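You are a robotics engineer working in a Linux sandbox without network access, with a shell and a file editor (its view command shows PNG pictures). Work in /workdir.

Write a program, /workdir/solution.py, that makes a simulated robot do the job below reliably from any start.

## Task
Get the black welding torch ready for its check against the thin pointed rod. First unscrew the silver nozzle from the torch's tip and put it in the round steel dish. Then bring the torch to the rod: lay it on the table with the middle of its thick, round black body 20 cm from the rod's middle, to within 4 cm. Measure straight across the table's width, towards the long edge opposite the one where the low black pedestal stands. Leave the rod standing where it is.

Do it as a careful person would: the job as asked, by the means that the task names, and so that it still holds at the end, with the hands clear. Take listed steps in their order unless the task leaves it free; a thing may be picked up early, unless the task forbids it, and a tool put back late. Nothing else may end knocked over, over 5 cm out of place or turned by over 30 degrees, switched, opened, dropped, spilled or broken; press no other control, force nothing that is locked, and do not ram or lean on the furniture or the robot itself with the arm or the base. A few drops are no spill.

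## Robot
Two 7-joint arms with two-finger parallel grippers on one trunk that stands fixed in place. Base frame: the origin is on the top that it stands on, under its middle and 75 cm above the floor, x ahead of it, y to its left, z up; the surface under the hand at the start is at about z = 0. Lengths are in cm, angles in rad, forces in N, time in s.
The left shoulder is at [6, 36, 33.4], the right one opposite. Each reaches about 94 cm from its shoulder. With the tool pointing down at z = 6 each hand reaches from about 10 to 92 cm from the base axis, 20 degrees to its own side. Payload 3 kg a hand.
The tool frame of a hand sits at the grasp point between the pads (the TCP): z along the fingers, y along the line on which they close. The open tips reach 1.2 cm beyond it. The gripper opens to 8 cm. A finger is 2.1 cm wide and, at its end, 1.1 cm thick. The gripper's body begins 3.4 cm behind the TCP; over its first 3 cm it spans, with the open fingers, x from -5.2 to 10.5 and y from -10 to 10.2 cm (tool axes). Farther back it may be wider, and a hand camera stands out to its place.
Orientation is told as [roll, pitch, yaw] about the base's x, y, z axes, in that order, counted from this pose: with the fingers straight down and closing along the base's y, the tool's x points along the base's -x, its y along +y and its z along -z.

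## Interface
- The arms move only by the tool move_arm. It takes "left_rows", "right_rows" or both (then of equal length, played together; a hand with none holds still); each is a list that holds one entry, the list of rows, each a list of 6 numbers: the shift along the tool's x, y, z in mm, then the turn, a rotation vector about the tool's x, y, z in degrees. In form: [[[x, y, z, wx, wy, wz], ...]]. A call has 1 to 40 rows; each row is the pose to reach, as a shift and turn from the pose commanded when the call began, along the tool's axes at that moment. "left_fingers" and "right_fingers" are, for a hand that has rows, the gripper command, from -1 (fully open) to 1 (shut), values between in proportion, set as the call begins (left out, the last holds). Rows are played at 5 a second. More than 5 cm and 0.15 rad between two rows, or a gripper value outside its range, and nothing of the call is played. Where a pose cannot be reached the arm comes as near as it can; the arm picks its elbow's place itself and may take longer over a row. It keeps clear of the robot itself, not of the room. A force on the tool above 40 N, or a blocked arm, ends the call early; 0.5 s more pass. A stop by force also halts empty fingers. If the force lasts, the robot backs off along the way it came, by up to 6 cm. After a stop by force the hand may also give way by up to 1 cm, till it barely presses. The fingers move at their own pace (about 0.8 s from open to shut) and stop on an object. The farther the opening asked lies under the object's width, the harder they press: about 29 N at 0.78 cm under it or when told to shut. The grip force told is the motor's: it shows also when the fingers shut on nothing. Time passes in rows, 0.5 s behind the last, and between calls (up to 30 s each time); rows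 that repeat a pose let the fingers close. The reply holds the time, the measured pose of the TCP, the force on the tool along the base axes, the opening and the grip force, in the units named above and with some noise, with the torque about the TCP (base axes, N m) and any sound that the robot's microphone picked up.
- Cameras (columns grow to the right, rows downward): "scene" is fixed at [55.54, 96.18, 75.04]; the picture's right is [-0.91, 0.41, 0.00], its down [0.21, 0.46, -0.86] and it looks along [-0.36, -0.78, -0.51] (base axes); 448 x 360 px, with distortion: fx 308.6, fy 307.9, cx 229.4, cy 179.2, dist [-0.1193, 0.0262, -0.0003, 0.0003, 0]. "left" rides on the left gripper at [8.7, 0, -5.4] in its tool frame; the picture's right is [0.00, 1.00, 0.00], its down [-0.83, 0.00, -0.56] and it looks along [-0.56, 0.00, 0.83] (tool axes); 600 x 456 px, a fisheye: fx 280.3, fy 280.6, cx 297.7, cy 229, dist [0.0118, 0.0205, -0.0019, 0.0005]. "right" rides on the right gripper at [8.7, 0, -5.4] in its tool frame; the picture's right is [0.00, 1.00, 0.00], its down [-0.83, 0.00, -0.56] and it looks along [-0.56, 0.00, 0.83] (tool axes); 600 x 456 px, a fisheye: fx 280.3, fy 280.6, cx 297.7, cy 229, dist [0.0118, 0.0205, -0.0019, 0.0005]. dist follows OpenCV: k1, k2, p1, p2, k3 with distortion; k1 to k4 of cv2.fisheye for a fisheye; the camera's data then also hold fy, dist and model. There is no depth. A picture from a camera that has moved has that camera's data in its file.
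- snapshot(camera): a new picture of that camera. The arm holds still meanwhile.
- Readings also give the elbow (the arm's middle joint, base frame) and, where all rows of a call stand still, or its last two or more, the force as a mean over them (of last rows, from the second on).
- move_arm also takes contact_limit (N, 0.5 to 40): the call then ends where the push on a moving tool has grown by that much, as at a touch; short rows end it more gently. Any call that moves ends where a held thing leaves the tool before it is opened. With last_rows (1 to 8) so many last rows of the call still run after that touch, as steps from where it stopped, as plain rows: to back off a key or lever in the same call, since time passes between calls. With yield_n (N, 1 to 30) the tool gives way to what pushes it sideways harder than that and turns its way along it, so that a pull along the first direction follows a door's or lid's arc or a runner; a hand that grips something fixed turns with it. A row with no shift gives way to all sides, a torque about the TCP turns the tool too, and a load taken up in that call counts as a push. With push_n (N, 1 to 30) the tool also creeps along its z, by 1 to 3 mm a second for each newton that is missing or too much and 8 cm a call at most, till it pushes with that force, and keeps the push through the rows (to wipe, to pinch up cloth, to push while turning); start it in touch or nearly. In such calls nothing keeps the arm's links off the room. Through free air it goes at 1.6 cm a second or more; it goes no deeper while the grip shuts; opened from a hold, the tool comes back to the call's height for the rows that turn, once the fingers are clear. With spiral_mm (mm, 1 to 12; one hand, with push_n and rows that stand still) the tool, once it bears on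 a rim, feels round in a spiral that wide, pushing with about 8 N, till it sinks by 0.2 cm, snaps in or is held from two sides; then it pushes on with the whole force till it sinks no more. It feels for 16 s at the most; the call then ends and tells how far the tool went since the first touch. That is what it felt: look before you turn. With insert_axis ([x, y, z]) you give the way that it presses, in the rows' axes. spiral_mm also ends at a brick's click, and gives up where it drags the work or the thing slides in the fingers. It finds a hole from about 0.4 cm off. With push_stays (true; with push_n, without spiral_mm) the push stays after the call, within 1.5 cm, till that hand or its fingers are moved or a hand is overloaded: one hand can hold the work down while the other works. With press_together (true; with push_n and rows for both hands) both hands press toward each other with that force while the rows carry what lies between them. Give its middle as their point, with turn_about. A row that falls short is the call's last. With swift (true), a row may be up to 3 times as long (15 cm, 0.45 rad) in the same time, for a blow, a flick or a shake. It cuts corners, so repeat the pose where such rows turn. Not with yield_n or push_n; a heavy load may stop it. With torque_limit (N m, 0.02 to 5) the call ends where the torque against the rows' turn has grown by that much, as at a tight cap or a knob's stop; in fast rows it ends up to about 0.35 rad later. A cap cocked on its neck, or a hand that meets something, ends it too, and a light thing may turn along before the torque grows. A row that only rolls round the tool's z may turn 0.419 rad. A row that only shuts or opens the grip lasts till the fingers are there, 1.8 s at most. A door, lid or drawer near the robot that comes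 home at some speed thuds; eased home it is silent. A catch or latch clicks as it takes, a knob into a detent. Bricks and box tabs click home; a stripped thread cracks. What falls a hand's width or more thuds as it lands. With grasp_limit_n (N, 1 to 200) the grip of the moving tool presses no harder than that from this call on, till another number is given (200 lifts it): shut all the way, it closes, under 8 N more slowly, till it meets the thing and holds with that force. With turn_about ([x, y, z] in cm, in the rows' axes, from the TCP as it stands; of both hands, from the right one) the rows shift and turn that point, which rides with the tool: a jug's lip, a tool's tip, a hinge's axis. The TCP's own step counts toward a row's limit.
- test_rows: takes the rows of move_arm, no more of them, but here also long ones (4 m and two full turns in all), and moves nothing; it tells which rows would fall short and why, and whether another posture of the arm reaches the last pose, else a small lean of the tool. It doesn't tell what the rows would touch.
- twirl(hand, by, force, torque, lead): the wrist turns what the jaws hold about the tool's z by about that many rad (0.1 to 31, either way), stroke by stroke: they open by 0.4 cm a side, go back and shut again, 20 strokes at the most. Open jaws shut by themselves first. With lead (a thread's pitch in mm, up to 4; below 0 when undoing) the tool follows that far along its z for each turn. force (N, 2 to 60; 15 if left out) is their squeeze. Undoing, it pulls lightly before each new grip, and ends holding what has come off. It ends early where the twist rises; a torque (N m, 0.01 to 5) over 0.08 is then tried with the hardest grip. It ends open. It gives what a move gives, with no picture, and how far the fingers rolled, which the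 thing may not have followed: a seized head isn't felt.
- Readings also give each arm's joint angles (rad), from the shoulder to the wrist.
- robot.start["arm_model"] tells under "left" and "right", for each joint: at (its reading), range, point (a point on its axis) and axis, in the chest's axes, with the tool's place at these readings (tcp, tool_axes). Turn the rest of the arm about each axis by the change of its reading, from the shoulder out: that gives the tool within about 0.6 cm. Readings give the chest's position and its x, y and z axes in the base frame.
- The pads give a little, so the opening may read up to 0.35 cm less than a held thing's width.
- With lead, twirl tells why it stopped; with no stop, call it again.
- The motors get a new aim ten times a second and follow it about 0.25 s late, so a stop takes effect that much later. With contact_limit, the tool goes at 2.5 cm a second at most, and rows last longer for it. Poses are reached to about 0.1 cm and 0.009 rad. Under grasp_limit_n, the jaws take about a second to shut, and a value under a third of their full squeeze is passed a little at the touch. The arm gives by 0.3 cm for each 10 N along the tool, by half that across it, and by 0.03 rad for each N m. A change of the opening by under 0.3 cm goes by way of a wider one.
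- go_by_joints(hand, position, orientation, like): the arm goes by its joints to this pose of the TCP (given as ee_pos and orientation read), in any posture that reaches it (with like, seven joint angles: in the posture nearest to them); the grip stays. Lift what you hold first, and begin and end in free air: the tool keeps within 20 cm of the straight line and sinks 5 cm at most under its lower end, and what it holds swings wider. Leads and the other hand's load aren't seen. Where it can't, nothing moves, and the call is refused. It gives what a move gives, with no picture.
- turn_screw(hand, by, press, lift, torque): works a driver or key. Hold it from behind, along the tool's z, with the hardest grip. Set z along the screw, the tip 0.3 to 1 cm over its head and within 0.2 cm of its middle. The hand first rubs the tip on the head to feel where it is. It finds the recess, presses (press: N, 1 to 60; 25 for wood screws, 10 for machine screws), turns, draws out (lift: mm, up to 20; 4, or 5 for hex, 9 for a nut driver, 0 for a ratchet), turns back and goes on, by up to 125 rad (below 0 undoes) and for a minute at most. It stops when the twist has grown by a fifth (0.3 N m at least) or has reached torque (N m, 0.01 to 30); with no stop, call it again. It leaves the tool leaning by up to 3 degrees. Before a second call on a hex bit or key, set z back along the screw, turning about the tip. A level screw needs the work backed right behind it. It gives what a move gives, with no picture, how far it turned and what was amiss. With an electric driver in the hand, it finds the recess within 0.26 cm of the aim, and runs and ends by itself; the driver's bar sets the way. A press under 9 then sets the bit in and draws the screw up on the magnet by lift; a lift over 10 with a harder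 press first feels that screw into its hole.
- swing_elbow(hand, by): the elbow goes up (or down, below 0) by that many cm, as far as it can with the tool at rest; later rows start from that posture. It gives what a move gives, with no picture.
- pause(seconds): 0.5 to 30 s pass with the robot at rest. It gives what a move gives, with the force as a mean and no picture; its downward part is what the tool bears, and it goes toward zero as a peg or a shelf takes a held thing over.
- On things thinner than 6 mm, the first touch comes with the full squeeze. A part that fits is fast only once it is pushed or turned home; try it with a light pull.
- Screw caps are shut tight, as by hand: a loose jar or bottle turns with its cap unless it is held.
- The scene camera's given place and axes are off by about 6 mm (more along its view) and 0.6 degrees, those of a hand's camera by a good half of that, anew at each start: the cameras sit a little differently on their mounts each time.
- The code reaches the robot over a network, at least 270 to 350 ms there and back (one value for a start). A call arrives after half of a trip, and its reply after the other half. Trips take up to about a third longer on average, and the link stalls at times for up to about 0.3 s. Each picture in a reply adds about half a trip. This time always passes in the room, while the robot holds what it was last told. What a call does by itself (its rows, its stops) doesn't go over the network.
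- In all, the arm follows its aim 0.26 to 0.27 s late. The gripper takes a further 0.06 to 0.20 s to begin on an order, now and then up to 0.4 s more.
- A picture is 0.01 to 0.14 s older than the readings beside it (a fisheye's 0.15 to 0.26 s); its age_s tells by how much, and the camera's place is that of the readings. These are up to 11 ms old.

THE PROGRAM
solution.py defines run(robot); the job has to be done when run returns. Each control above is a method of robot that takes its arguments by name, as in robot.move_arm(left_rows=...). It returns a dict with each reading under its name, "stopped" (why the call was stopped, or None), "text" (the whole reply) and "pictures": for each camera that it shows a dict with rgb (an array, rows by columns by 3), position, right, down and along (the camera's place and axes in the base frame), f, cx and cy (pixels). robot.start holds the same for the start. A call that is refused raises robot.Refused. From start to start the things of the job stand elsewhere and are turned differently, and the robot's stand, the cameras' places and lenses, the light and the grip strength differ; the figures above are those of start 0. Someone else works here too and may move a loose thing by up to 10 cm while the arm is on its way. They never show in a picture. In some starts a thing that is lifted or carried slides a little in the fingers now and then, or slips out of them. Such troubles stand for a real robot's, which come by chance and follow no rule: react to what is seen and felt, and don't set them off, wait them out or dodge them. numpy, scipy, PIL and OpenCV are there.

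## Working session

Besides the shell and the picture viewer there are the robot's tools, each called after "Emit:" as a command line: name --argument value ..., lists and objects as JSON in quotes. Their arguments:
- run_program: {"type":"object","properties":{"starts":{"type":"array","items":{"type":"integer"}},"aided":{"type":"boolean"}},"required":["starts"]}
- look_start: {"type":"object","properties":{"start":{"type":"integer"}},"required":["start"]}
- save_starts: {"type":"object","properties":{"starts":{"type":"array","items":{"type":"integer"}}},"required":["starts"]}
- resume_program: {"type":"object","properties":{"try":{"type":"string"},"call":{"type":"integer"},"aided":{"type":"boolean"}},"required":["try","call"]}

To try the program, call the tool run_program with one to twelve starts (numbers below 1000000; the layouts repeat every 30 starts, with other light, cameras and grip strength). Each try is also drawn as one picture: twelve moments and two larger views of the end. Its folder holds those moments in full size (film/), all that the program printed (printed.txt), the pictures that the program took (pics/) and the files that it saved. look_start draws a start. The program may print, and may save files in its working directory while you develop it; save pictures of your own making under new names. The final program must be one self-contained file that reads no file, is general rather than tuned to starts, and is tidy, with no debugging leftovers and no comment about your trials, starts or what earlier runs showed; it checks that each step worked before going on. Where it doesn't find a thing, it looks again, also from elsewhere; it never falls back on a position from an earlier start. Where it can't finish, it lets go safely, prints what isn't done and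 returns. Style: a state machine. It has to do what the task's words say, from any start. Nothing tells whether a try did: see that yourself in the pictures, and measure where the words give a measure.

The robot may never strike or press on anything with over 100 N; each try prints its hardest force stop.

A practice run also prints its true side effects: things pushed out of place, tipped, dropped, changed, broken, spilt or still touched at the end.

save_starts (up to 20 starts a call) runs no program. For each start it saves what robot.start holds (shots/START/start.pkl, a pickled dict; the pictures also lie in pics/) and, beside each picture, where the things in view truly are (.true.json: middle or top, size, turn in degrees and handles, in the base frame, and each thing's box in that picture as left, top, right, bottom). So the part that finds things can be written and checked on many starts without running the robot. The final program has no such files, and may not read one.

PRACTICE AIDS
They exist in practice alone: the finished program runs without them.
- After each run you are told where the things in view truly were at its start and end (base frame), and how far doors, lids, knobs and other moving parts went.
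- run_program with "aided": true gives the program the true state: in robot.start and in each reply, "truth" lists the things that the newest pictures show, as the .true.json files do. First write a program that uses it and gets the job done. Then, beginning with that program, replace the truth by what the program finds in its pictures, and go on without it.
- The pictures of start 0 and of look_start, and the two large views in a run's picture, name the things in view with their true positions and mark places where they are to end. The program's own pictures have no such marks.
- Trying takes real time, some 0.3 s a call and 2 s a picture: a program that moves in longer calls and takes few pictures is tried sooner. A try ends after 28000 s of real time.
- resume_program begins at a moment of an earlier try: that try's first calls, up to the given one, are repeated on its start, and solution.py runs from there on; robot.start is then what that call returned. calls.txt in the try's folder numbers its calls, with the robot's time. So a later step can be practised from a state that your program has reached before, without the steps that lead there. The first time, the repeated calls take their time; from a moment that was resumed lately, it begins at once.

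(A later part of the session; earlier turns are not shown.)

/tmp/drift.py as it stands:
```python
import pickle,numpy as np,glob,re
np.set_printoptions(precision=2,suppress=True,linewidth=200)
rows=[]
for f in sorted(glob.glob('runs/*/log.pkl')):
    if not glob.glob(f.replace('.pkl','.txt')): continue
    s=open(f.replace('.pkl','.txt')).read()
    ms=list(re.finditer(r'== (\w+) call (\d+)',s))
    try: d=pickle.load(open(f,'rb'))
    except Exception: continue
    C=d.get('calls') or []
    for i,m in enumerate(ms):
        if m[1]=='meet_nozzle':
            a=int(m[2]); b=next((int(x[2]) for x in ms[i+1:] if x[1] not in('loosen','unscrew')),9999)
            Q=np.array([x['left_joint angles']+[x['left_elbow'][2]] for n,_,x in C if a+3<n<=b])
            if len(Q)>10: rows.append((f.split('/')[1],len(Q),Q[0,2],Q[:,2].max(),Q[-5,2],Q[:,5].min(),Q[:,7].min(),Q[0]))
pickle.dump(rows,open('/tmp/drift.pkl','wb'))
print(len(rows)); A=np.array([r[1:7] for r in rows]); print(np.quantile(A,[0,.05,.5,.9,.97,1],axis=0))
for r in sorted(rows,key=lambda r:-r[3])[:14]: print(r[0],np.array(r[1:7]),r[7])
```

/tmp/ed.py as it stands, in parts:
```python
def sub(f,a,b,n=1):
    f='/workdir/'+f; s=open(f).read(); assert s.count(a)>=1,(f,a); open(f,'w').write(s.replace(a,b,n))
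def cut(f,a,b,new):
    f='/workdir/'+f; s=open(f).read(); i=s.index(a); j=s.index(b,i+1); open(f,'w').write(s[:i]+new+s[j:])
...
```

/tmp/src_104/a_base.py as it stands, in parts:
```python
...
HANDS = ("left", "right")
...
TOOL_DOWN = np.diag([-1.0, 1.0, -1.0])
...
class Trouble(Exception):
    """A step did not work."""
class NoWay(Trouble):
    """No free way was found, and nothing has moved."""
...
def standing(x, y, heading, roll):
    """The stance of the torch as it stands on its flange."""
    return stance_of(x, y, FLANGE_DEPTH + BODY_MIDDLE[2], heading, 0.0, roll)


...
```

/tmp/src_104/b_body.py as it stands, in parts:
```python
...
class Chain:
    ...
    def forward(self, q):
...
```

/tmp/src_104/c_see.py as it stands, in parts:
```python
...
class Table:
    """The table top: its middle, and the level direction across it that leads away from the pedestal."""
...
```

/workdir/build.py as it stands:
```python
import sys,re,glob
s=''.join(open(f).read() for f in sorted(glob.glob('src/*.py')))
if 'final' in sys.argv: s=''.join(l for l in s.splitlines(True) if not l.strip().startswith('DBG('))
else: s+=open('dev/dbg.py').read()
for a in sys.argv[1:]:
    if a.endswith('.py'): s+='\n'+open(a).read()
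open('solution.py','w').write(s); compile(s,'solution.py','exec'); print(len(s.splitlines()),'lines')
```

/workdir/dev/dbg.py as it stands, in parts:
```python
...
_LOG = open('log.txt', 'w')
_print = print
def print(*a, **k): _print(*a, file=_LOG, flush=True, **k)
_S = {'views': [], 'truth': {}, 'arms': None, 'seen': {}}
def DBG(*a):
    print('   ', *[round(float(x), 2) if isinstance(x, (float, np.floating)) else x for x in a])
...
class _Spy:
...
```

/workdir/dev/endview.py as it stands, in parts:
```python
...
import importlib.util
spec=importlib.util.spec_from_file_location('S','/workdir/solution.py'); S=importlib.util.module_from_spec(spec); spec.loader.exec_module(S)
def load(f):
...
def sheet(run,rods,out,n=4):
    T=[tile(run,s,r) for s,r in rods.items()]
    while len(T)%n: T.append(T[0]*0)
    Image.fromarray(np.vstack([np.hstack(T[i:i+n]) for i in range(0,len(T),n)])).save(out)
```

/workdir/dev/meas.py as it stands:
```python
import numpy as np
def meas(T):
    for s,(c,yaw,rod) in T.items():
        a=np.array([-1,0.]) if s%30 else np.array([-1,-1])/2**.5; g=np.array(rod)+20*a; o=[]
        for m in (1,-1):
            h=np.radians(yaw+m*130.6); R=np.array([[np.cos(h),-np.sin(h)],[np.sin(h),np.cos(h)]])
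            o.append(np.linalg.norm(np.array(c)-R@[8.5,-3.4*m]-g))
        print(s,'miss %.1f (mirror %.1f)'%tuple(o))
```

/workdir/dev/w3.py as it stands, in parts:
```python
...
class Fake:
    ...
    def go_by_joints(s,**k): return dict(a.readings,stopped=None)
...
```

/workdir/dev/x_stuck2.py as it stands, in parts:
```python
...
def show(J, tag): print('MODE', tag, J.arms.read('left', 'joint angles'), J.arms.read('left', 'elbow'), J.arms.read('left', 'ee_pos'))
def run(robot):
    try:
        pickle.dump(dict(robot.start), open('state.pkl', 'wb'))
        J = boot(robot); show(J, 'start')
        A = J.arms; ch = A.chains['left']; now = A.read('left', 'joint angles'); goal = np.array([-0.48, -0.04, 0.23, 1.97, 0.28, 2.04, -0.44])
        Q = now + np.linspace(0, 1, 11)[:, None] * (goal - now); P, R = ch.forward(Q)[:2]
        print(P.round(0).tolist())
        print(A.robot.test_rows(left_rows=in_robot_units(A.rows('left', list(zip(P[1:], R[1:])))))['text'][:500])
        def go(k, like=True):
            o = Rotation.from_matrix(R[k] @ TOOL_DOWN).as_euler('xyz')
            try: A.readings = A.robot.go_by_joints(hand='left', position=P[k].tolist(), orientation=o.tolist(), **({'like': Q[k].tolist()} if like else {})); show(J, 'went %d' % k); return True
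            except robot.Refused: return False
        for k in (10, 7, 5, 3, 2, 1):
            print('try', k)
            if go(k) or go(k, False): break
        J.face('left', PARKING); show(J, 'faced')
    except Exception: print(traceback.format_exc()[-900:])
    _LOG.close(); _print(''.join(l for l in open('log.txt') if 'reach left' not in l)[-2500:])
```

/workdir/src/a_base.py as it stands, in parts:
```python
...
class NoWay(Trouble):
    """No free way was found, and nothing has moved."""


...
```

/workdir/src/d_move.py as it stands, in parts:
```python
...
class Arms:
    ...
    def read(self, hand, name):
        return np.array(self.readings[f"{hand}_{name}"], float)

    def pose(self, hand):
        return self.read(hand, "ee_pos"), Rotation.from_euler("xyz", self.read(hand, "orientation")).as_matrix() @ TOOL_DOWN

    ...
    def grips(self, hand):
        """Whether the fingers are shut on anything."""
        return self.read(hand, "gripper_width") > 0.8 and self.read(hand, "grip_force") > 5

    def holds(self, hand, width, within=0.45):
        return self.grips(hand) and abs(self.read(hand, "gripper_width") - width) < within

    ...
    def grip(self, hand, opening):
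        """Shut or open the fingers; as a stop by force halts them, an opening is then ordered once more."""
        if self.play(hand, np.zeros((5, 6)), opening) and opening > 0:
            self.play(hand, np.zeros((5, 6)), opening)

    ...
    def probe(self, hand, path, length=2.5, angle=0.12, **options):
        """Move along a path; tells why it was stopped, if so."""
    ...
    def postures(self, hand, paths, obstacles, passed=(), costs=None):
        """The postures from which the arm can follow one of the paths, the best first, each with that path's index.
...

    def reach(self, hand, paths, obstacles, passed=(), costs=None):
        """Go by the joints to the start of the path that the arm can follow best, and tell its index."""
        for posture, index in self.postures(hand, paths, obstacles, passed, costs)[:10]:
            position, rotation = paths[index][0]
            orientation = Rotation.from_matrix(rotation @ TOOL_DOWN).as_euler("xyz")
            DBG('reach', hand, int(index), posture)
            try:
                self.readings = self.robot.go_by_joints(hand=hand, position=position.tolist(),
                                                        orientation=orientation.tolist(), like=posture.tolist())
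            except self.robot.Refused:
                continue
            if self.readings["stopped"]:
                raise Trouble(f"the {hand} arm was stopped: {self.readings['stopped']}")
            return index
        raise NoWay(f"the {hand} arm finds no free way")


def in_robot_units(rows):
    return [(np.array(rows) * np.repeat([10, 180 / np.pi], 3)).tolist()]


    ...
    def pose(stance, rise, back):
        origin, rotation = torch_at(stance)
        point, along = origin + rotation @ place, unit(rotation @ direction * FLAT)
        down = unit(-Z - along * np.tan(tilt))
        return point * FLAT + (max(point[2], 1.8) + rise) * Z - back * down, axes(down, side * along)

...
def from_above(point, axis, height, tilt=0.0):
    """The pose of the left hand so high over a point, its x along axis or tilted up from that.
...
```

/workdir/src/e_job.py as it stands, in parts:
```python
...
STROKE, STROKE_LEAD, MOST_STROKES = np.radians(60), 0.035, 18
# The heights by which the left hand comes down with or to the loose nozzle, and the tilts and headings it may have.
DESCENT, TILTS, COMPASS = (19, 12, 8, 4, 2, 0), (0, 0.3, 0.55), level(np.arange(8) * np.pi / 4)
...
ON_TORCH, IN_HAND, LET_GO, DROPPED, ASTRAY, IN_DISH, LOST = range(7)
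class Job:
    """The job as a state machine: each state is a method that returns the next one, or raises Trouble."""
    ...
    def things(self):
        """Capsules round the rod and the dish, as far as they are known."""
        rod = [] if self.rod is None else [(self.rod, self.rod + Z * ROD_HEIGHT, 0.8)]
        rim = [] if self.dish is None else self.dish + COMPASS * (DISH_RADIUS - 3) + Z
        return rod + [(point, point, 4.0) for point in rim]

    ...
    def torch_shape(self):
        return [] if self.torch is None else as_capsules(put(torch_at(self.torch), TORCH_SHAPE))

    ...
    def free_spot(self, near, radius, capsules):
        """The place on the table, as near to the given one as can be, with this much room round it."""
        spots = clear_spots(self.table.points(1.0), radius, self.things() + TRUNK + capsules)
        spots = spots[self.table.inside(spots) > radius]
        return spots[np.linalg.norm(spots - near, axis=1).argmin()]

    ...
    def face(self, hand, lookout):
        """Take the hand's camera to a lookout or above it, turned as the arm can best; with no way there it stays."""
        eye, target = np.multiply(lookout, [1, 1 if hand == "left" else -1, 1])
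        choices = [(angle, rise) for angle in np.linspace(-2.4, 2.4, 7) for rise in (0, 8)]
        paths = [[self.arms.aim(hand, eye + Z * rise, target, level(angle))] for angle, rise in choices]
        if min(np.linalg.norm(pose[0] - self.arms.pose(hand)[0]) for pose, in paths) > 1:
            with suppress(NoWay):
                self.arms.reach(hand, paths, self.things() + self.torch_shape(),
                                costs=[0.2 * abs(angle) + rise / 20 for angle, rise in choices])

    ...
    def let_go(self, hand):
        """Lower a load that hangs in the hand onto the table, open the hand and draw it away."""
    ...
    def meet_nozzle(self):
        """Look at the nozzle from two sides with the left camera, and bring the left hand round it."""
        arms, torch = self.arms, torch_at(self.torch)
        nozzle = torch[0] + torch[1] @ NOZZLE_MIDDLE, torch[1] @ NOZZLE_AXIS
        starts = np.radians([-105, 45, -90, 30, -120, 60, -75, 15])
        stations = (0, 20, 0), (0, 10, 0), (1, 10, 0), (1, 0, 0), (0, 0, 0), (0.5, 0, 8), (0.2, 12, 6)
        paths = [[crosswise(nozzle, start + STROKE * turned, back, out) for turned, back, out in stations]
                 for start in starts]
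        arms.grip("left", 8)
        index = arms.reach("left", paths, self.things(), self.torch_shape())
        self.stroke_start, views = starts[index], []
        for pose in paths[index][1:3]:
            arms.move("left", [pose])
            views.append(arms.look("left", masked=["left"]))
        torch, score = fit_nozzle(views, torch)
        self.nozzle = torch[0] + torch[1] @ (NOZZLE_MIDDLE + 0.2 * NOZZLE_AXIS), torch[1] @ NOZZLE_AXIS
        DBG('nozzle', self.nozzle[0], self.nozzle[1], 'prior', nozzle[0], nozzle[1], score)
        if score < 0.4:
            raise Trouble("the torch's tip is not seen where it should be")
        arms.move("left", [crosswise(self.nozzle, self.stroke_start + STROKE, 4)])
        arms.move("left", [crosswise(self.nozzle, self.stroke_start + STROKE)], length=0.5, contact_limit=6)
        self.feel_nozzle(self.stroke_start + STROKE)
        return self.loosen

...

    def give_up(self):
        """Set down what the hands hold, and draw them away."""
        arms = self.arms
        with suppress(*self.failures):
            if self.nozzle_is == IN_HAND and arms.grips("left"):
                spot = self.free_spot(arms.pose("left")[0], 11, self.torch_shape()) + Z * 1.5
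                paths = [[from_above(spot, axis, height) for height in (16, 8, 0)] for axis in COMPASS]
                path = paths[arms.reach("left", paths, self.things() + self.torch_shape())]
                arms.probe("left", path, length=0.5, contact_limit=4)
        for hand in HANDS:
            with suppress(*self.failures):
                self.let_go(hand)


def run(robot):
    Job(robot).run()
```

```bash
cd /workdir && cat bak/ed.py | head -20; python3 - <<'EOF'
exec(open('/workdir/bak/ed.py').read())
cut(D,'    def reach(self, hand, paths','def in_robot_units','''    def go(self, hand, pose, posture):
        """Go by the joints to a pose, in about this posture; tells whether the robot found a way."""
        orientation = Rotation.from_matrix(pose[1] @ TOOL_DOWN).as_euler("xyz")
        DBG('reach', hand, posture)
        try:
            self.readings = self.robot.go_by_joints(hand=hand, position=pose[0].tolist(),
                                                    orientation=orientation.tolist(), like=posture.tolist())
        except self.robot.Refused:
            return False
        if self.readings["stopped"]:
            raise Trouble(f"the {hand} arm was stopped: {self.readings['stopped']}")
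        return True

    def reach(self, hand, paths, obstacles, passed=(), costs=None, stages=1):
        """Go to the start of the path that the arm can follow best, in so many stages at most, and tell its index."""
        choices, now = self.postures(hand, paths, obstacles, passed, costs)[:10], self.read(hand, "joint angles")
        for posture, index in choices:
            if self.go(hand, paths[index][0], posture):
                DBG('reached', hand, int(index))
                return index
        if choices and stages > 1:
            partway = np.array([now + share * (posture - now) for share in (0.5, 0.25) for posture, _ in choices[:4]])
            poses = zip(*self.chains[hand].forward(partway)[:2])
            if any(self.go(hand, pose, posture) for pose, posture in zip(poses, partway)):
                return self.reach(hand, paths, obstacles, passed, costs, stages - 1)
        raise NoWay(f"the {hand} arm finds no free way")


''')
sub(A,'"""No free way was found, and nothing has moved."""','"""No free way was found, and no thing has been moved."""')
sub(E,'''                                costs=[0.2 * abs(angle) + rise / 20 for angle, rise in choices])''','''                                costs=[0.2 * abs(angle) + rise / 20 for angle, rise in choices], stages=3)''')
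sub(E,'''        starts = np.radians([-105, 45, -90, 30, -120, 60, -75, 15])
''','')
sub(E,'''                 for start in starts]
        arms.grip("left", 8)
        index = arms.reach("left", paths, self.things(), self.torch_shape())
        self.stroke_start, views = starts[index], []''','''                 for start in STROKE_STARTS]
        arms.grip("left", 8)
        index = arms.reach("left", paths, self.things(), self.torch_shape(), 0.15 * np.arange(len(paths)))
        self.stroke_start, views = STROKE_STARTS[index], []''')
sub(E,'''# The heights by which''','''# The angles about the nozzle at which a stroke may start. The first keep the wrist well bent, so the elbow holds its place.
STROKE_STARTS = np.radians([-120, 45, 30, -105, 60, -90, -75, 15])
# The heights by which''')
cut(E,'    def give_up(self):','def run(robot)','''    def give_up(self):
        """Set down what the hands hold, and draw them away; what cannot be set down is kept in the hand."""
        arms = self.arms
        with suppress(*self.failures):
            if self.nozzle_is == IN_HAND and arms.grips("left"):
                spot = self.free_spot(arms.pose("left")[0], 11, self.torch_shape()) + Z * 1.5
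                paths = [[from_above(spot, axis, height) for height in (16, 8, 0)] for axis in COMPASS]
                path = paths[arms.reach("left", paths, self.things() + self.torch_shape(), stages=3)]
                arms.probe("left", path, length=0.5, contact_limit=4)
            self.let_go("left")
        with suppress(*self.failures):
            self.let_go("right")
        for hand in filter(arms.grips, HANDS):
            print(f"Not done: the {hand} hand could not set down what it holds.")


''')
EOF
cat > dev/x_stuck3.py <<'EOF'
def run(robot):
    global mounting_error
    try:
        robot.start = dict(robot.start, pictures={h: robot.snapshot(camera=h)["pictures"][h] for h in HANDS})
        mounting_error = lambda *a: np.zeros(3)
        J = Job(_Spy(robot)); _S['arms'] = J.arms
        J.rod, J.dish, J.table = np.array([34.1, -2.2, 0]), np.array([52.1, 45.6, 0]), Table(np.array([30., 10, 0]), -X)
        J.torch, J.nozzle_is, J.strokes = standing(48, -19.2, 1.55, 1.42), IN_HAND, 20
        J.run()
    except Exception: print(traceback.format_exc()[-900:])
    _LOG.close(); _print(''.join(l[:100].rstrip() + '\n' for l in open('log.txt') if any(w in l for w in ('==', 'Trouble', '  check', 'Error', 'Not done', 'File')))[-1500:])
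EOF
python3 build.py dev/x_stuck3.py; diff bak/src_107/d_move.py src/d_move.py | grep -c '^>' ; awk 'length>125 && !/DBG/' src/*.py
```

```text
def sub(f,a,b,n=1):
    f='/workdir/'+f; s=open(f).read(); assert s.count(a)>=1,(f,a); open(f,'w').write(s.replace(a,b,n))
def cut(f,a,b,new):
    f='/workdir/'+f; s=open(f).read(); i=s.index(a); j=s.index(b,i+1); open(f,'w').write(s[:i]+new+s[j:])
A,B,C,D,E,G='src/a_base.py','src/b_body.py','src/c_see.py','src/d_move.py','src/e_job.py','dev/dbg.py'
1544 lines
25
```

```bash
cd /workdir && sed -i "s|/workdir/solution.py|/workdir/bak/final_107.py|" dev/endview.py && python3 - <<'EOF'
exec(open('dev/meas.py').read()); exec(open('dev/endview.py').read())
T={822:((14.7,-13.5),-113,(25.8,-13.5)),823:((21.1,15.9),-138,(32.4,22)),825:((32.2,19.6),-51,(47.3,11.8)),826:((26.3,-2.1),-71,(40.2,-8.2)),827:((19.6,1.7),-66,(31.6,-4.6)),828:((15.9,4.7),-55,(29.8,-3)),829:((27.2,13.3),-55,(41.8,6)),830:((27.4,8),-79,(39.1,2.9)),831:((21,-5.5),180,(39.1,3.7)),832:((10.9,5.4),-148,(22.6,10.4)),833:((29.4,14.8),-75,(41.8,9.3))}
meas(T); sheet('109',{s:v[2] for s,v in T.items()},'v/e109.png')
EOF
```

```text
822 miss 0.7 (mirror 16.9)
823 miss 1.8 (mirror 19.0)
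825 miss 0.1 (mirror 17.4)
826 miss 1.2 (mirror 16.4)
827 miss 1.3 (mirror 18.5)
828 miss 0.8 (mirror 18.1)
829 miss 0.1 (mirror 17.3)
830 miss 0.7 (mirror 17.8)
831 miss 1.2 (mirror 17.9)
832 miss 1.4 (mirror 17.4)
833 miss 0.4 (mirror 17.4)
```

View /workdir/v/e109.png

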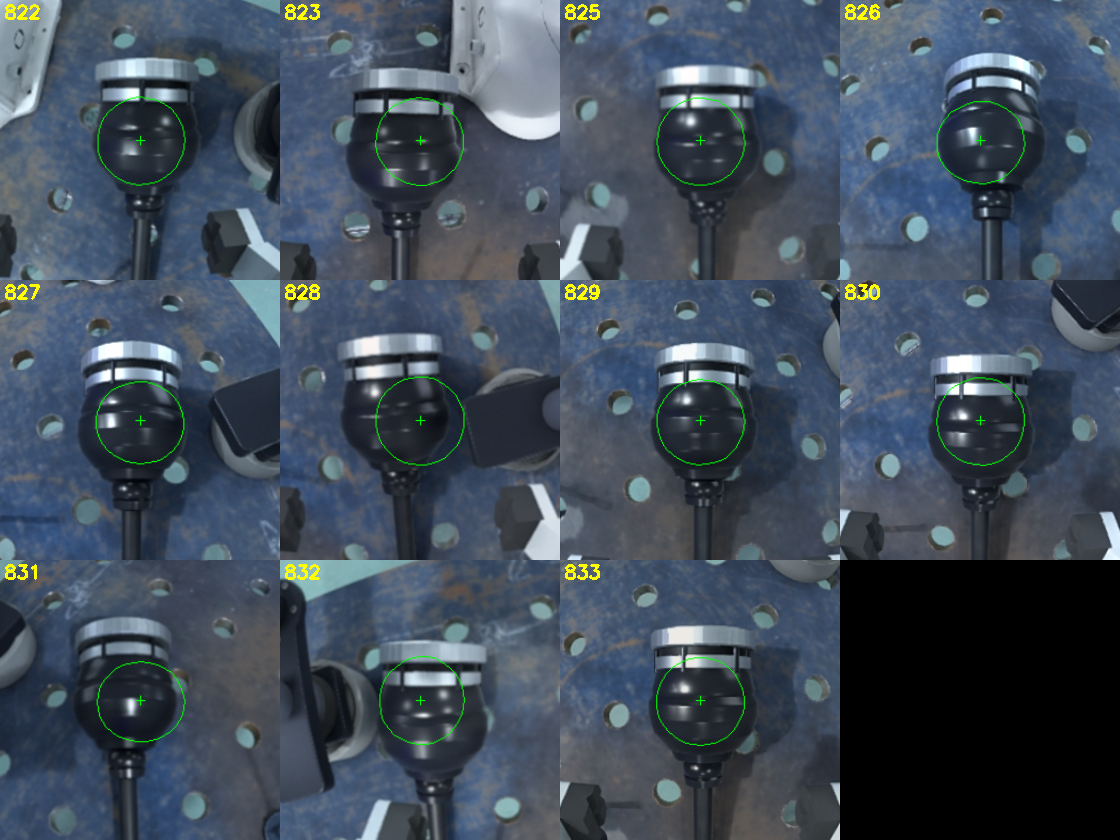

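Emit:
resume_program --try "109_start824" --call 237

```text
start 824: the program ran to its end; ended at 668 s after 65 calls; force stops 0; side effects: none; picture: runs/114_start824/film.png
truly, at the start (base frame, cm): welding torch middle [51.9, -26.4, 3.9], turned -19.0 degrees; gas nozzle middle [47.4, -10.9, 1.1], turned -19.0 degrees; steel parts dish middle [52.1, 45.6, 2.1], turned 154.0 degrees; welding table top top [30.0, 10.0, 0.0], turned -90.0 degrees; contact tip middle [51.0, 43.3, 1.7], turned -101.0 degrees; thin pointed rod middle [34.1, -2.2, 6.9], turned -78.0 degrees; contact tip middle [51.7, 44.8, 1.7], turned -106.0 degrees; contact tip middle [52.5, 46.3, 1.7], turned -111.0 degrees
truly, at the end (base frame, cm): welding torch middle [19.7, 5.1, 3.8], turned -54.0 degrees; gas nozzle middle [54.6, 44.3, 2.4], turned -25.0 degrees; steel parts dish middle [52.1, 45.6, 2.1], turned 154.0 degrees; welding table top top [30.0, 10.0, 0.0], turned -90.0 degrees; thin pointed rod middle [34.1, -2.2, 6.9], turned -78.0 degrees; contact tip middle [51.0, 43.3, 1.7], turned -101.0 degrees; contact tip middle [51.7, 44.8, 1.7], turned -106.0 degrees; contact tip middle [52.5, 46.3, 1.7], turned -111.0 degrees; contact tip middle [53.2, 47.8, 1.7], turned -116.0 degrees
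== survey call 0 t 524.8
== place_nozzle call 19 t 548.5
== survey call 31 t 577.9
== take_torch call 40 t 591.9
== lay_torch call 48 t 618.0
== check call 60 t 666.4
    check [14.5  -2.8   4.9   1.34  1.76  1.42  0.  ] [33.96 -2.68  0.  ] 0.72
```

```bash
cd /workdir && python3 build.py
```

```text
1532 lines
```

Emit:
run_program --starts '[824,813,801,799,804,502,526,720]' --aided true

```text
start 824: the program ran to its end; ended at 618 s after 272 calls; force stops 0; side effects: none; picture: runs/115_start824/film.png
truly, at the start (base frame, cm): welding torch middle [51.9, -26.4, 3.9], turned -19.0 degrees; gas nozzle middle [47.4, -10.9, 1.1], turned -19.0 degrees; steel parts dish middle [52.1, 45.6, 2.1], turned 154.0 degrees; welding table top top [30.0, 10.0, 0.0], turned -90.0 degrees; contact tip middle [51.0, 43.3, 1.7], turned -101.0 degrees; thin pointed rod middle [34.1, -2.2, 6.9], turned -78.0 degrees; contact tip middle [51.7, 44.8, 1.7], turned -106.0 degrees; contact tip middle [52.5, 46.3, 1.7], turned -111.0 degrees
truly, at the end (base frame, cm): welding torch middle [19.8, 4.2, 3.8], turned -57.0 degrees; gas nozzle middle [54.9, 44.5, 2.4], turned -25.0 degrees; steel parts dish middle [52.1, 45.6, 2.1], turned 154.0 degrees; welding table top top [30.0, 10.0, 0.0], turned -90.0 degrees; thin pointed rod middle [34.1, -2.2, 6.9], turned -78.0 degrees; contact tip middle [51.0, 43.2, 1.7], turned -101.0 degrees; contact tip middle [51.7, 44.8, 1.7], turned -106.0 degrees; contact tip middle [52.5, 46.3, 1.7], turned -111.0 degrees; contact tip middle [53.2, 47.8, 1.7], turned -116.0 degrees
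Trouble: the nozzle does not come loose
    check [14.03 -3.14  4.9   1.28  1.76  1.41  0.  ] [34.09 -2.51  0.  ] 0.73

start 813: the program ran to its end; ended at 333 s after 142 calls; force stops 0; side effects: none; picture: runs/115_start813/film.png
truly, at the start (base frame, cm): welding torch middle [51.9, -26.4, 3.9], turned -19.0 degrees; gas nozzle middle [47.4, -10.9, 1.1], turned -19.0 degrees; steel parts dish middle [57.5, 9.4, 2.1], turned -112.0 degrees; welding table top top [30.0, 10.0, 0.0], turned -90.0 degrees; contact tip middle [59.9, 8.4, 1.7], turned -7.0 degrees; contact tip middle [58.3, 9.1, 1.7], turned -12.0 degrees; contact tip middle [56.8, 9.7, 1.7], turned -17.0 degrees; contact tip middle [55.2, 10.3, 1.7], turned -22.0 degrees
truly, at the end (base frame, cm): welding torch middle [19.1, -9.3, 3.8], turned -85.0 degrees; gas nozzle middle [56.8, 6.6, 2.4], turned -111.0 degrees; steel parts dish middle [57.5, 9.4, 2.1], turned -112.0 degrees; welding table top top [30.0, 10.0, 0.0], turned -90.0 degrees; thin pointed rod middle [30.4, -13.8, 6.9], turned -78.0 degrees; contact tip middle [55.2, 10.3, 1.7], turned -22.0 degrees
    check [ 10.79 -13.06   4.9    0.81   1.76   1.42   0.  ] [ 30.29 -13.7    0.  ] 0.7

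start 801: the program ran to its end; ended at 384 s after 167 calls; force stops 0; side effects: none; picture: runs/115_start801/film.png
truly, at the start (base frame, cm): welding torch middle [51.9, -26.4, 3.9], turned -19.0 degrees; gas nozzle middle [47.4, -10.9, 1.1], turned -19.0 degrees; steel parts dish middle [59.5, 38.5, 2.1], turned 75.0 degrees; welding table top top [30.0, 10.0, 0.0], turned -90.0 degrees; contact tip middle [61.9, 37.8, 1.7], turned 165.0 degrees; contact tip middle [60.3, 38.3, 1.7], turned 170.0 degrees; contact tip middle [58.6, 38.7, 1.7], turned 175.0 degrees; contact tip middle [57.0, 39.2, 1.7], turned 180.0 degrees; thin pointed rod middle [39.1, 3.7, 6.9], turned -78.0 degrees
truly, at the end (base frame, cm): welding torch middle [26.1, 9.2, 5.5], turned -67.0 degrees; gas nozzle middle [61.2, 40.8, 2.4], turned 73.0 degrees; steel parts dish middle [59.5, 38.5, 2.1], turned 75.0 degrees; welding table top top [30.0, 10.0, 0.0], turned -90.0 degrees; thin pointed rod middle [39.1, 3.7, 6.9], turned -78.0 degrees; contact tip middle [58.6, 38.7, 1.7], turned 175.0 degrees; contact tip middle [60.3, 38.3, 1.7], turned 170.0 degrees; contact tip middle [61.9, 37.8, 1.7], turned 165.0 degrees
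    check [19.51  2.65  4.9   1.14  1.76  1.42  0.  ] [39.34  3.58  0.  ] 0.77

start 799: the program ran to its end; ended at 342 s after 142 calls; force stops 0; side effects: none; picture: runs/115_start799/film.png
truly, at the start (base frame, cm): welding torch middle [51.9, -26.4, 3.9], turned -19.0 degrees; gas nozzle middle [47.4, -10.9, 1.1], turned -19.0 degrees; steel parts dish middle [56.7, 11.9, 2.1], turned 100.0 degrees; welding table top top [30.0, 10.0, 0.0], turned -90.0 degrees; contact tip middle [57.5, 12.0, 1.7], turned -165.0 degrees; contact tip middle [55.8, 11.7, 1.7], turned -160.0 degrees; contact tip middle [59.2, 12.3, 1.7], turned -170.0 degrees; contact tip middle [54.1, 11.5, 1.7], turned -155.0 degrees; thin pointed rod middle [41.8, 6.0, 6.9], turned -78.0 degrees
truly, at the end (base frame, cm): welding torch middle [28.7, 12.5, 3.8], turned -68.0 degrees; gas nozzle middle [57.2, 14.9, 2.4], turned -80.0 degrees; steel parts dish middle [56.7, 11.9, 2.1], turned 100.0 degrees; welding table top top [30.0, 10.0, 0.0], turned -90.0 degrees; thin pointed rod middle [41.8, 6.0, 6.9], turned -78.0 degrees; contact tip middle [54.1, 11.5, 1.7], turned -155.0 degrees; contact tip middle [55.8, 11.7, 1.7], turned -160.0 degrees; contact tip middle [57.5, 12.0, 1.7], turned -165.0 degrees; contact tip middle [59.2, 12.3, 1.7], turned -170.0 degrees
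    check [21.91  6.46  4.9   1.09  1.76  1.42  0.  ] [41.73  5.83  0.  ] 0.55

start 804: the program ran to its end; ended at 378 s after 162 calls; force stops 0; side effects: none; picture: runs/115_start804/film.png
truly, at the start (base frame, cm): welding torch middle [51.9, -21.4, 3.9], turned -19.0 degrees; gas nozzle middle [47.4, -5.9, 1.1], turned -19.0 degrees; steel parts dish middle [41.7, 41.3, 2.1], turned 141.0 degrees; welding table top top [30.0, 15.0, 0.0], turned -90.0 degrees; thin pointed rod middle [44.2, 11.0, 6.9], turned -78.0 degrees; contact tip middle [43.2, 43.2, 1.7], turned -129.0 degrees; contact tip middle [42.2, 41.9, 1.7], turned -124.0 degrees; contact tip middle [41.1, 40.6, 1.7], turned -119.0 degrees; contact tip middle [40.1, 39.3, 1.7], turned -114.0 degrees
truly, at the end (base frame, cm): welding torch middle [24.8, 1.6, 3.8], turned 164.0 degrees; gas nozzle middle [43.6, 39.2, 2.4], turned -41.0 degrees; steel parts dish middle [41.7, 41.3, 2.1], turned 141.0 degrees; welding table top top [30.0, 15.0, 0.0], turned -90.0 degrees; thin pointed rod middle [44.2, 11.0, 6.9], turned -78.0 degrees; contact tip middle [41.1, 40.6, 1.7], turned -119.0 degrees; contact tip middle [40.1, 39.3, 1.7], turned -114.0 degrees; contact tip middle [42.2, 41.9, 1.7], turned -124.0 degrees; contact tip middle [43.2, 43.2, 1.7], turned -129.0 degrees
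    check [24.35 10.67  4.9  -1.14  1.76  1.42  0.  ] [44.16 11.06  0.  ] 0.48

start 502: the program ran to its end; ended at 409 s after 180 calls; force stops 0; side effects: none; picture: runs/115_start502/film.png
truly, at the start (base frame, cm): welding torch middle [46.9, -21.4, 3.9], turned -19.0 degrees; gas nozzle middle [42.4, -5.9, 1.1], turned -19.0 degrees; steel parts dish middle [43.8, 23.9, 2.1], turned 155.0 degrees; welding table top top [25.0, 15.0, 0.0], turned -90.0 degrees; contact tip middle [42.7, 21.5, 1.7], turned -100.0 degrees; contact tip middle [43.4, 23.1, 1.7], turned -105.0 degrees; contact tip middle [44.1, 24.6, 1.7], turned -110.0 degrees; contact tip middle [44.9, 26.2, 1.7], turned -115.0 degrees; thin pointed rod middle [22.6, 10.4, 6.9], turned -78.0 degrees
truly, at the end (base frame, cm): welding torch middle [11.6, 11.3, 3.7], turned -116.0 degrees; gas nozzle middle [46.3, 22.9, 2.4], turned -25.0 degrees; steel parts dish middle [43.8, 23.9, 2.1], turned 155.0 degrees; welding table top top [25.0, 15.0, 0.0], turned -90.0 degrees; thin pointed rod middle [22.6, 10.4, 6.9], turned -78.0 degrees; contact tip middle [42.7, 21.5, 1.7], turned -100.0 degrees; contact tip middle [43.4, 23.1, 1.7], turned -105.0 degrees; contact tip middle [44.1, 24.6, 1.7], turned -110.0 degrees; contact tip middle [44.9, 26.2, 1.7], turned -115.0 degrees
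    check [ 2.65 12.36  4.9   0.26  1.75  1.48  0.  ] [22.38 10.4   0.  ] 1.32

start 526: the program ran to its end; ended at 354 s after 156 calls; force stops 0; side effects: none; picture: runs/115_start526/film.png
truly, at the start (base frame, cm): welding torch middle [51.9, -31.4, 3.9], turned -19.0 degrees; gas nozzle middle [47.4, -15.9, 1.1], turned -19.0 degrees; steel parts dish middle [28.5, 28.7, 2.1], turned 125.0 degrees; welding table top top [30.0, 5.0, 0.0], turned -90.0 degrees; thin pointed rod middle [40.2, -8.2, 6.9], turned -78.0 degrees
truly, at the end (base frame, cm): welding torch middle [27.5, -1.7, 3.8], turned -67.0 degrees; gas nozzle middle [30.8, 27.1, 2.4], turned -39.0 degrees; steel parts dish middle [28.5, 28.7, 2.1], turned 125.0 degrees; welding table top top [30.0, 5.0, 0.0], turned -90.0 degrees; thin pointed rod middle [40.2, -8.2, 6.9], turned -78.0 degrees; contact tip middle [26.4, 27.2, 1.7], turned -130.0 degrees; contact tip middle [27.8, 28.2, 1.7], turned -135.0 degrees; contact tip middle [29.2, 29.2, 1.7], turned -140.0 degrees; contact tip middle [30.4, 30.3, 1.7], turned -147.0 degrees
    check [20.91 -7.9   4.9   1.12  1.76  1.42  0.  ] [40.33 -8.2   0.  ] 0.75

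start 720: the program ran to its end; ended at 350 s after 144 calls; force stops 0; side effects: none; picture: runs/115_start720/film.png
truly, at the start (base frame, cm): welding torch middle [48.3, -3.2, 3.9], turned 26.0 degrees; gas nozzle middle [34.1, 4.6, 1.1], turned 26.0 degrees; steel parts dish middle [20.8, 23.2, 2.1], turned 100.0 degrees; welding table top top [7.1, 7.1, 0.0], turned -45.0 degrees; contact tip middle [23.2, 23.6, 1.7], turned -170.0 degrees
truly, at the end (base frame, cm): welding torch middle [-8.5, -15.5, 3.8], turned 44.0 degrees; gas nozzle middle [23.0, 25.4, 2.4], turned 29.0 degrees; steel parts dish middle [20.8, 23.2, 2.1], turned 100.0 degrees; welding table top top [7.1, 7.1, 0.0], turned -45.0 degrees; thin pointed rod middle [15.5, -5.9, 6.9], turned -33.0 degrees
    check [ -0.54 -19.48   4.9    3.06   1.73   1.54   0.  ] [15.25 -5.74  0.  ] 1.72
```

```bash
cd /workdir && sed -i "s|for f in sorted(glob.glob('runs/\*/log.pkl'))|for f in sorted(glob.glob('runs/115_*/log.pkl'))|" /tmp/drift.py && python3 /tmp/drift.py | tail -10; for s in 824 801 502; do echo "-- $s"; grep "stroke\|reached left\|== meet\|== loosen\|== unscrew\|Trouble" runs/115_start$s/log.txt | sed -n '/== meet/,$p' | cut -c1-90 | awk '/== unscrew/{u=1} /== meet/{u=0} !u' ; done
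```

```text
 [117.     0.57   0.67   0.67   0.48  46.18]]
115_start720 [82.    0.57  0.67  0.67  0.35 45.21] [ 0.19  0.11  0.57  2.14  2.    0.55  1.46 64.55]
115_start824 [85.    0.48  0.66  0.66  0.34 44.92] [ 0.26  0.1   0.48  2.15  1.96  0.59  1.48 63.93]
115_start804 [101.     0.46   0.61   0.59   0.38  45.39] [ 0.28  0.1   0.46  2.15  1.94  0.61  1.5  63.92]
115_start799 [81.    0.44  0.6   0.59  0.37 45.99] [ 0.3   0.09  0.44  2.15  1.94  0.61  1.51 64.25]
115_start801 [107.     0.45   0.6    0.56   0.48  44.17] [ 0.3   0.1   0.45  2.15  1.93  0.6   1.5  63.99]
115_start824 [87.    0.49  0.59  0.54  0.48 43.84] [ 0.27  0.09  0.49  2.15  1.98  0.58  1.48 64.14]
115_start526 [79.    0.39  0.56  0.55  0.39 45.78] [ 0.36  0.1   0.39  2.15  1.93  0.6   1.51 64.11]
115_start502 [117.     0.46   0.56   0.53   0.39  46.02] [ 0.3   0.1   0.46  2.14  2.01  0.55  1.47 64.05]
115_start813 [80.    0.44  0.55  0.54  0.41 46.18] [ 0.3   0.1   0.44  2.15  1.95  0.61  1.49 64.02]
-- 824
== meet_nozzle call 24 t 72.1
    reached left 0
== loosen call 35 t 93.1
      stroke 0 0.0 [0.08 0.22 0.09 0.15 0.39] 6.0 27.2
      stroke 1 -0.15 [0.06] 6.7 27.2
      stroke 2 0.0 [0.13 0.13 0.06 0.23 0.15] 4.4 26.7
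      stroke 3 0.15 [0.15] 5.1 26.8
      stroke 4 0.0 [0.12 0.18 0.06 0.15 0.1 ] 5.3 27.0
      stroke 5 -0.2 [0.03] 9.5 26.5
      stroke 6 0.0 [0.09 0.07 0.09 0.1  0.1 ] 8.0 27.3
      stroke 7 -0.1 [-0.05] 5.6 26.8
      stroke 8 0.0 [0.13 0.03 0.1  0.11 0.15] 5.9 26.9
      stroke 9 0.2 [0.15] 5.4 26.9
      stroke 10 0.0 [0.14 0.22 0.14 0.15 0.13] 5.0 27.3
      stroke 11 -0.15 [0.04] 4.0 27.2
Trouble: the nozzle does not come loose
    reached left 6
    reached left 6
    reached left 6
    reached left 6
== meet_nozzle call 149 t 345.6
    reached left 0
== loosen call 160 t 367.3
      stroke 12 0.0 [ 0.33  0.17  0.04 -0.03 -0.02] 5.3 27.0
      stroke 13 -0.15 [-0.04] 6.1 26.7
      stroke 14 0.0 [ 0.    0.01 -0.02  0.01 -0.  ] 7.2 27.2
-- 801
== meet_nozzle call 24 t 70.3
    reached left 0
== loosen call 35 t 91.7
      stroke 0 0.0 [0.1  0.03 0.17 0.02 0.14] 2.9 21.0
      stroke 1 -0.15 [0.12] 4.9 20.8
      stroke 2 0.0 [0.08 0.02 0.15 0.02 0.21] 3.7 21.0
      stroke 3 0.15 [-0.04] 3.4 21.0
      stroke 4 0.0 [-0.02 -0.01  0.01 -0.02  0.02] 3.4 20.6
-- 502
== meet_nozzle call 24 t 70.9
    reached left 0
== loosen call 36 t 93.3
      stroke 0 0.0 [0.17 0.09 0.19 0.1  0.03] 6.0 25.2
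      stroke 1 -0.15 [-0.01] 4.4 25.3
      stroke 2 0.0 [0.18 0.09 0.1  0.11 0.09] 5.4 25.2
      stroke 3 0.15 [0.04] 4.9 25.6
      stroke 4 0.0 [ 0.   -0.02  0.06 -0.04  0.  ] 4.3 25.1
```

```bash
cd /workdir && python3 build.py final && grep -c "DBG\|truth\|open(\|pickle" solution.py; awk 'length>125' solution.py | wc -l; cp solution.py bak/final_116.py; rm -rf bak/src_116; cp -r src bak/src_116; diff bak/final_107.py solution.py | head -120
```

```text
1447 lines
0
0
42c42
<     """No free way was found, and nothing has moved."""
---
>     """No free way was found, and no thing has been moved."""
744,756c744,766
<     def reach(self, hand, paths, obstacles, passed=(), costs=None):
<         """Go by the joints to the start of the path that the arm can follow best, and tell its index."""
<         for posture, index in self.postures(hand, paths, obstacles, passed, costs)[:10]:
<             position, rotation = paths[index][0]
<             orientation = Rotation.from_matrix(rotation @ TOOL_DOWN).as_euler("xyz")
<             try:
<                 self.readings = self.robot.go_by_joints(hand=hand, position=position.tolist(),
<                                                         orientation=orientation.tolist(), like=posture.tolist())
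<             except self.robot.Refused:
<                 continue
<             if self.readings["stopped"]:
<                 raise Trouble(f"the {hand} arm was stopped: {self.readings['stopped']}")
<             return index
---
>     def go(self, hand, pose, posture):
>         """Go by the joints to a pose, in about this posture; tells whether the robot found a way."""
>         orientation = Rotation.from_matrix(pose[1] @ TOOL_DOWN).as_euler("xyz")
>         try:
>             self.readings = self.robot.go_by_joints(hand=hand, position=pose[0].tolist(),
>                                                     orientation=orientation.tolist(), like=posture.tolist())
>         except self.robot.Refused:
>             return False
>         if self.readings["stopped"]:
>             raise Trouble(f"the {hand} arm was stopped: {self.readings['stopped']}")
>         return True
> 
>     def reach(self, hand, paths, obstacles, passed=(), costs=None, stages=1):
>         """Go to the start of the path that the arm can follow best, in so many stages at most, and tell its index."""
>         choices, now = self.postures(hand, paths, obstacles, passed, costs)[:10], self.read(hand, "joint angles")
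>         for posture, index in choices:
>             if self.go(hand, paths[index][0], posture):
>                 return index
>         if choices and stages > 1:
>             partway = np.array([now + share * (posture - now) for share in (0.5, 0.25) for posture, _ in choices[:4]])
>             poses = zip(*self.chains[hand].forward(partway)[:2])
>             if any(self.go(hand, pose, posture) for pose, posture in zip(poses, partway)):
>                 return self.reach(hand, paths, obstacles, passed, costs, stages - 1)
954a965,966
> # The angles about the nozzle at which a stroke may start. The first keep the wrist well bent, so the elbow holds its place.
> STROKE_STARTS = np.radians([-120, 45, 30, -105, 60, -90, -75, 15])
1048c1060
<                                 costs=[0.2 * abs(angle) + rise / 20 for angle, rise in choices])
---
>                                 costs=[0.2 * abs(angle) + rise / 20 for angle, rise in choices], stages=3)
1288d1299
<         starts = np.radians([-105, 45, -90, 30, -120, 60, -75, 15])
1291c1302
<                  for start in starts]
---
>                  for start in STROKE_STARTS]
1293,1294c1304,1305
<         index = arms.reach("left", paths, self.things(), self.torch_shape())
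<         self.stroke_start, views = starts[index], []
---
>         index = arms.reach("left", paths, self.things(), self.torch_shape(), 0.15 * np.arange(len(paths)))
>         self.stroke_start, views = STROKE_STARTS[index], []
1420c1431
<         """Set down what the hands hold, and draw them away."""
---
>         """Set down what the hands hold, and draw them away; what cannot be set down is kept in the hand."""
1426c1437
<                 path = paths[arms.reach("left", paths, self.things() + self.torch_shape())]
---
>                 path = paths[arms.reach("left", paths, self.things() + self.torch_shape(), stages=3)]
1428,1430c1439,1443
<         for hand in HANDS:
<             with suppress(*self.failures):
<                 self.let_go(hand)
---
>             self.let_go("left")
>         with suppress(*self.failures):
>             self.let_go("right")
>         for hand in filter(arms.grips, HANDS):
>             print(f"Not done: the {hand} hand could not set down what it holds.")
```

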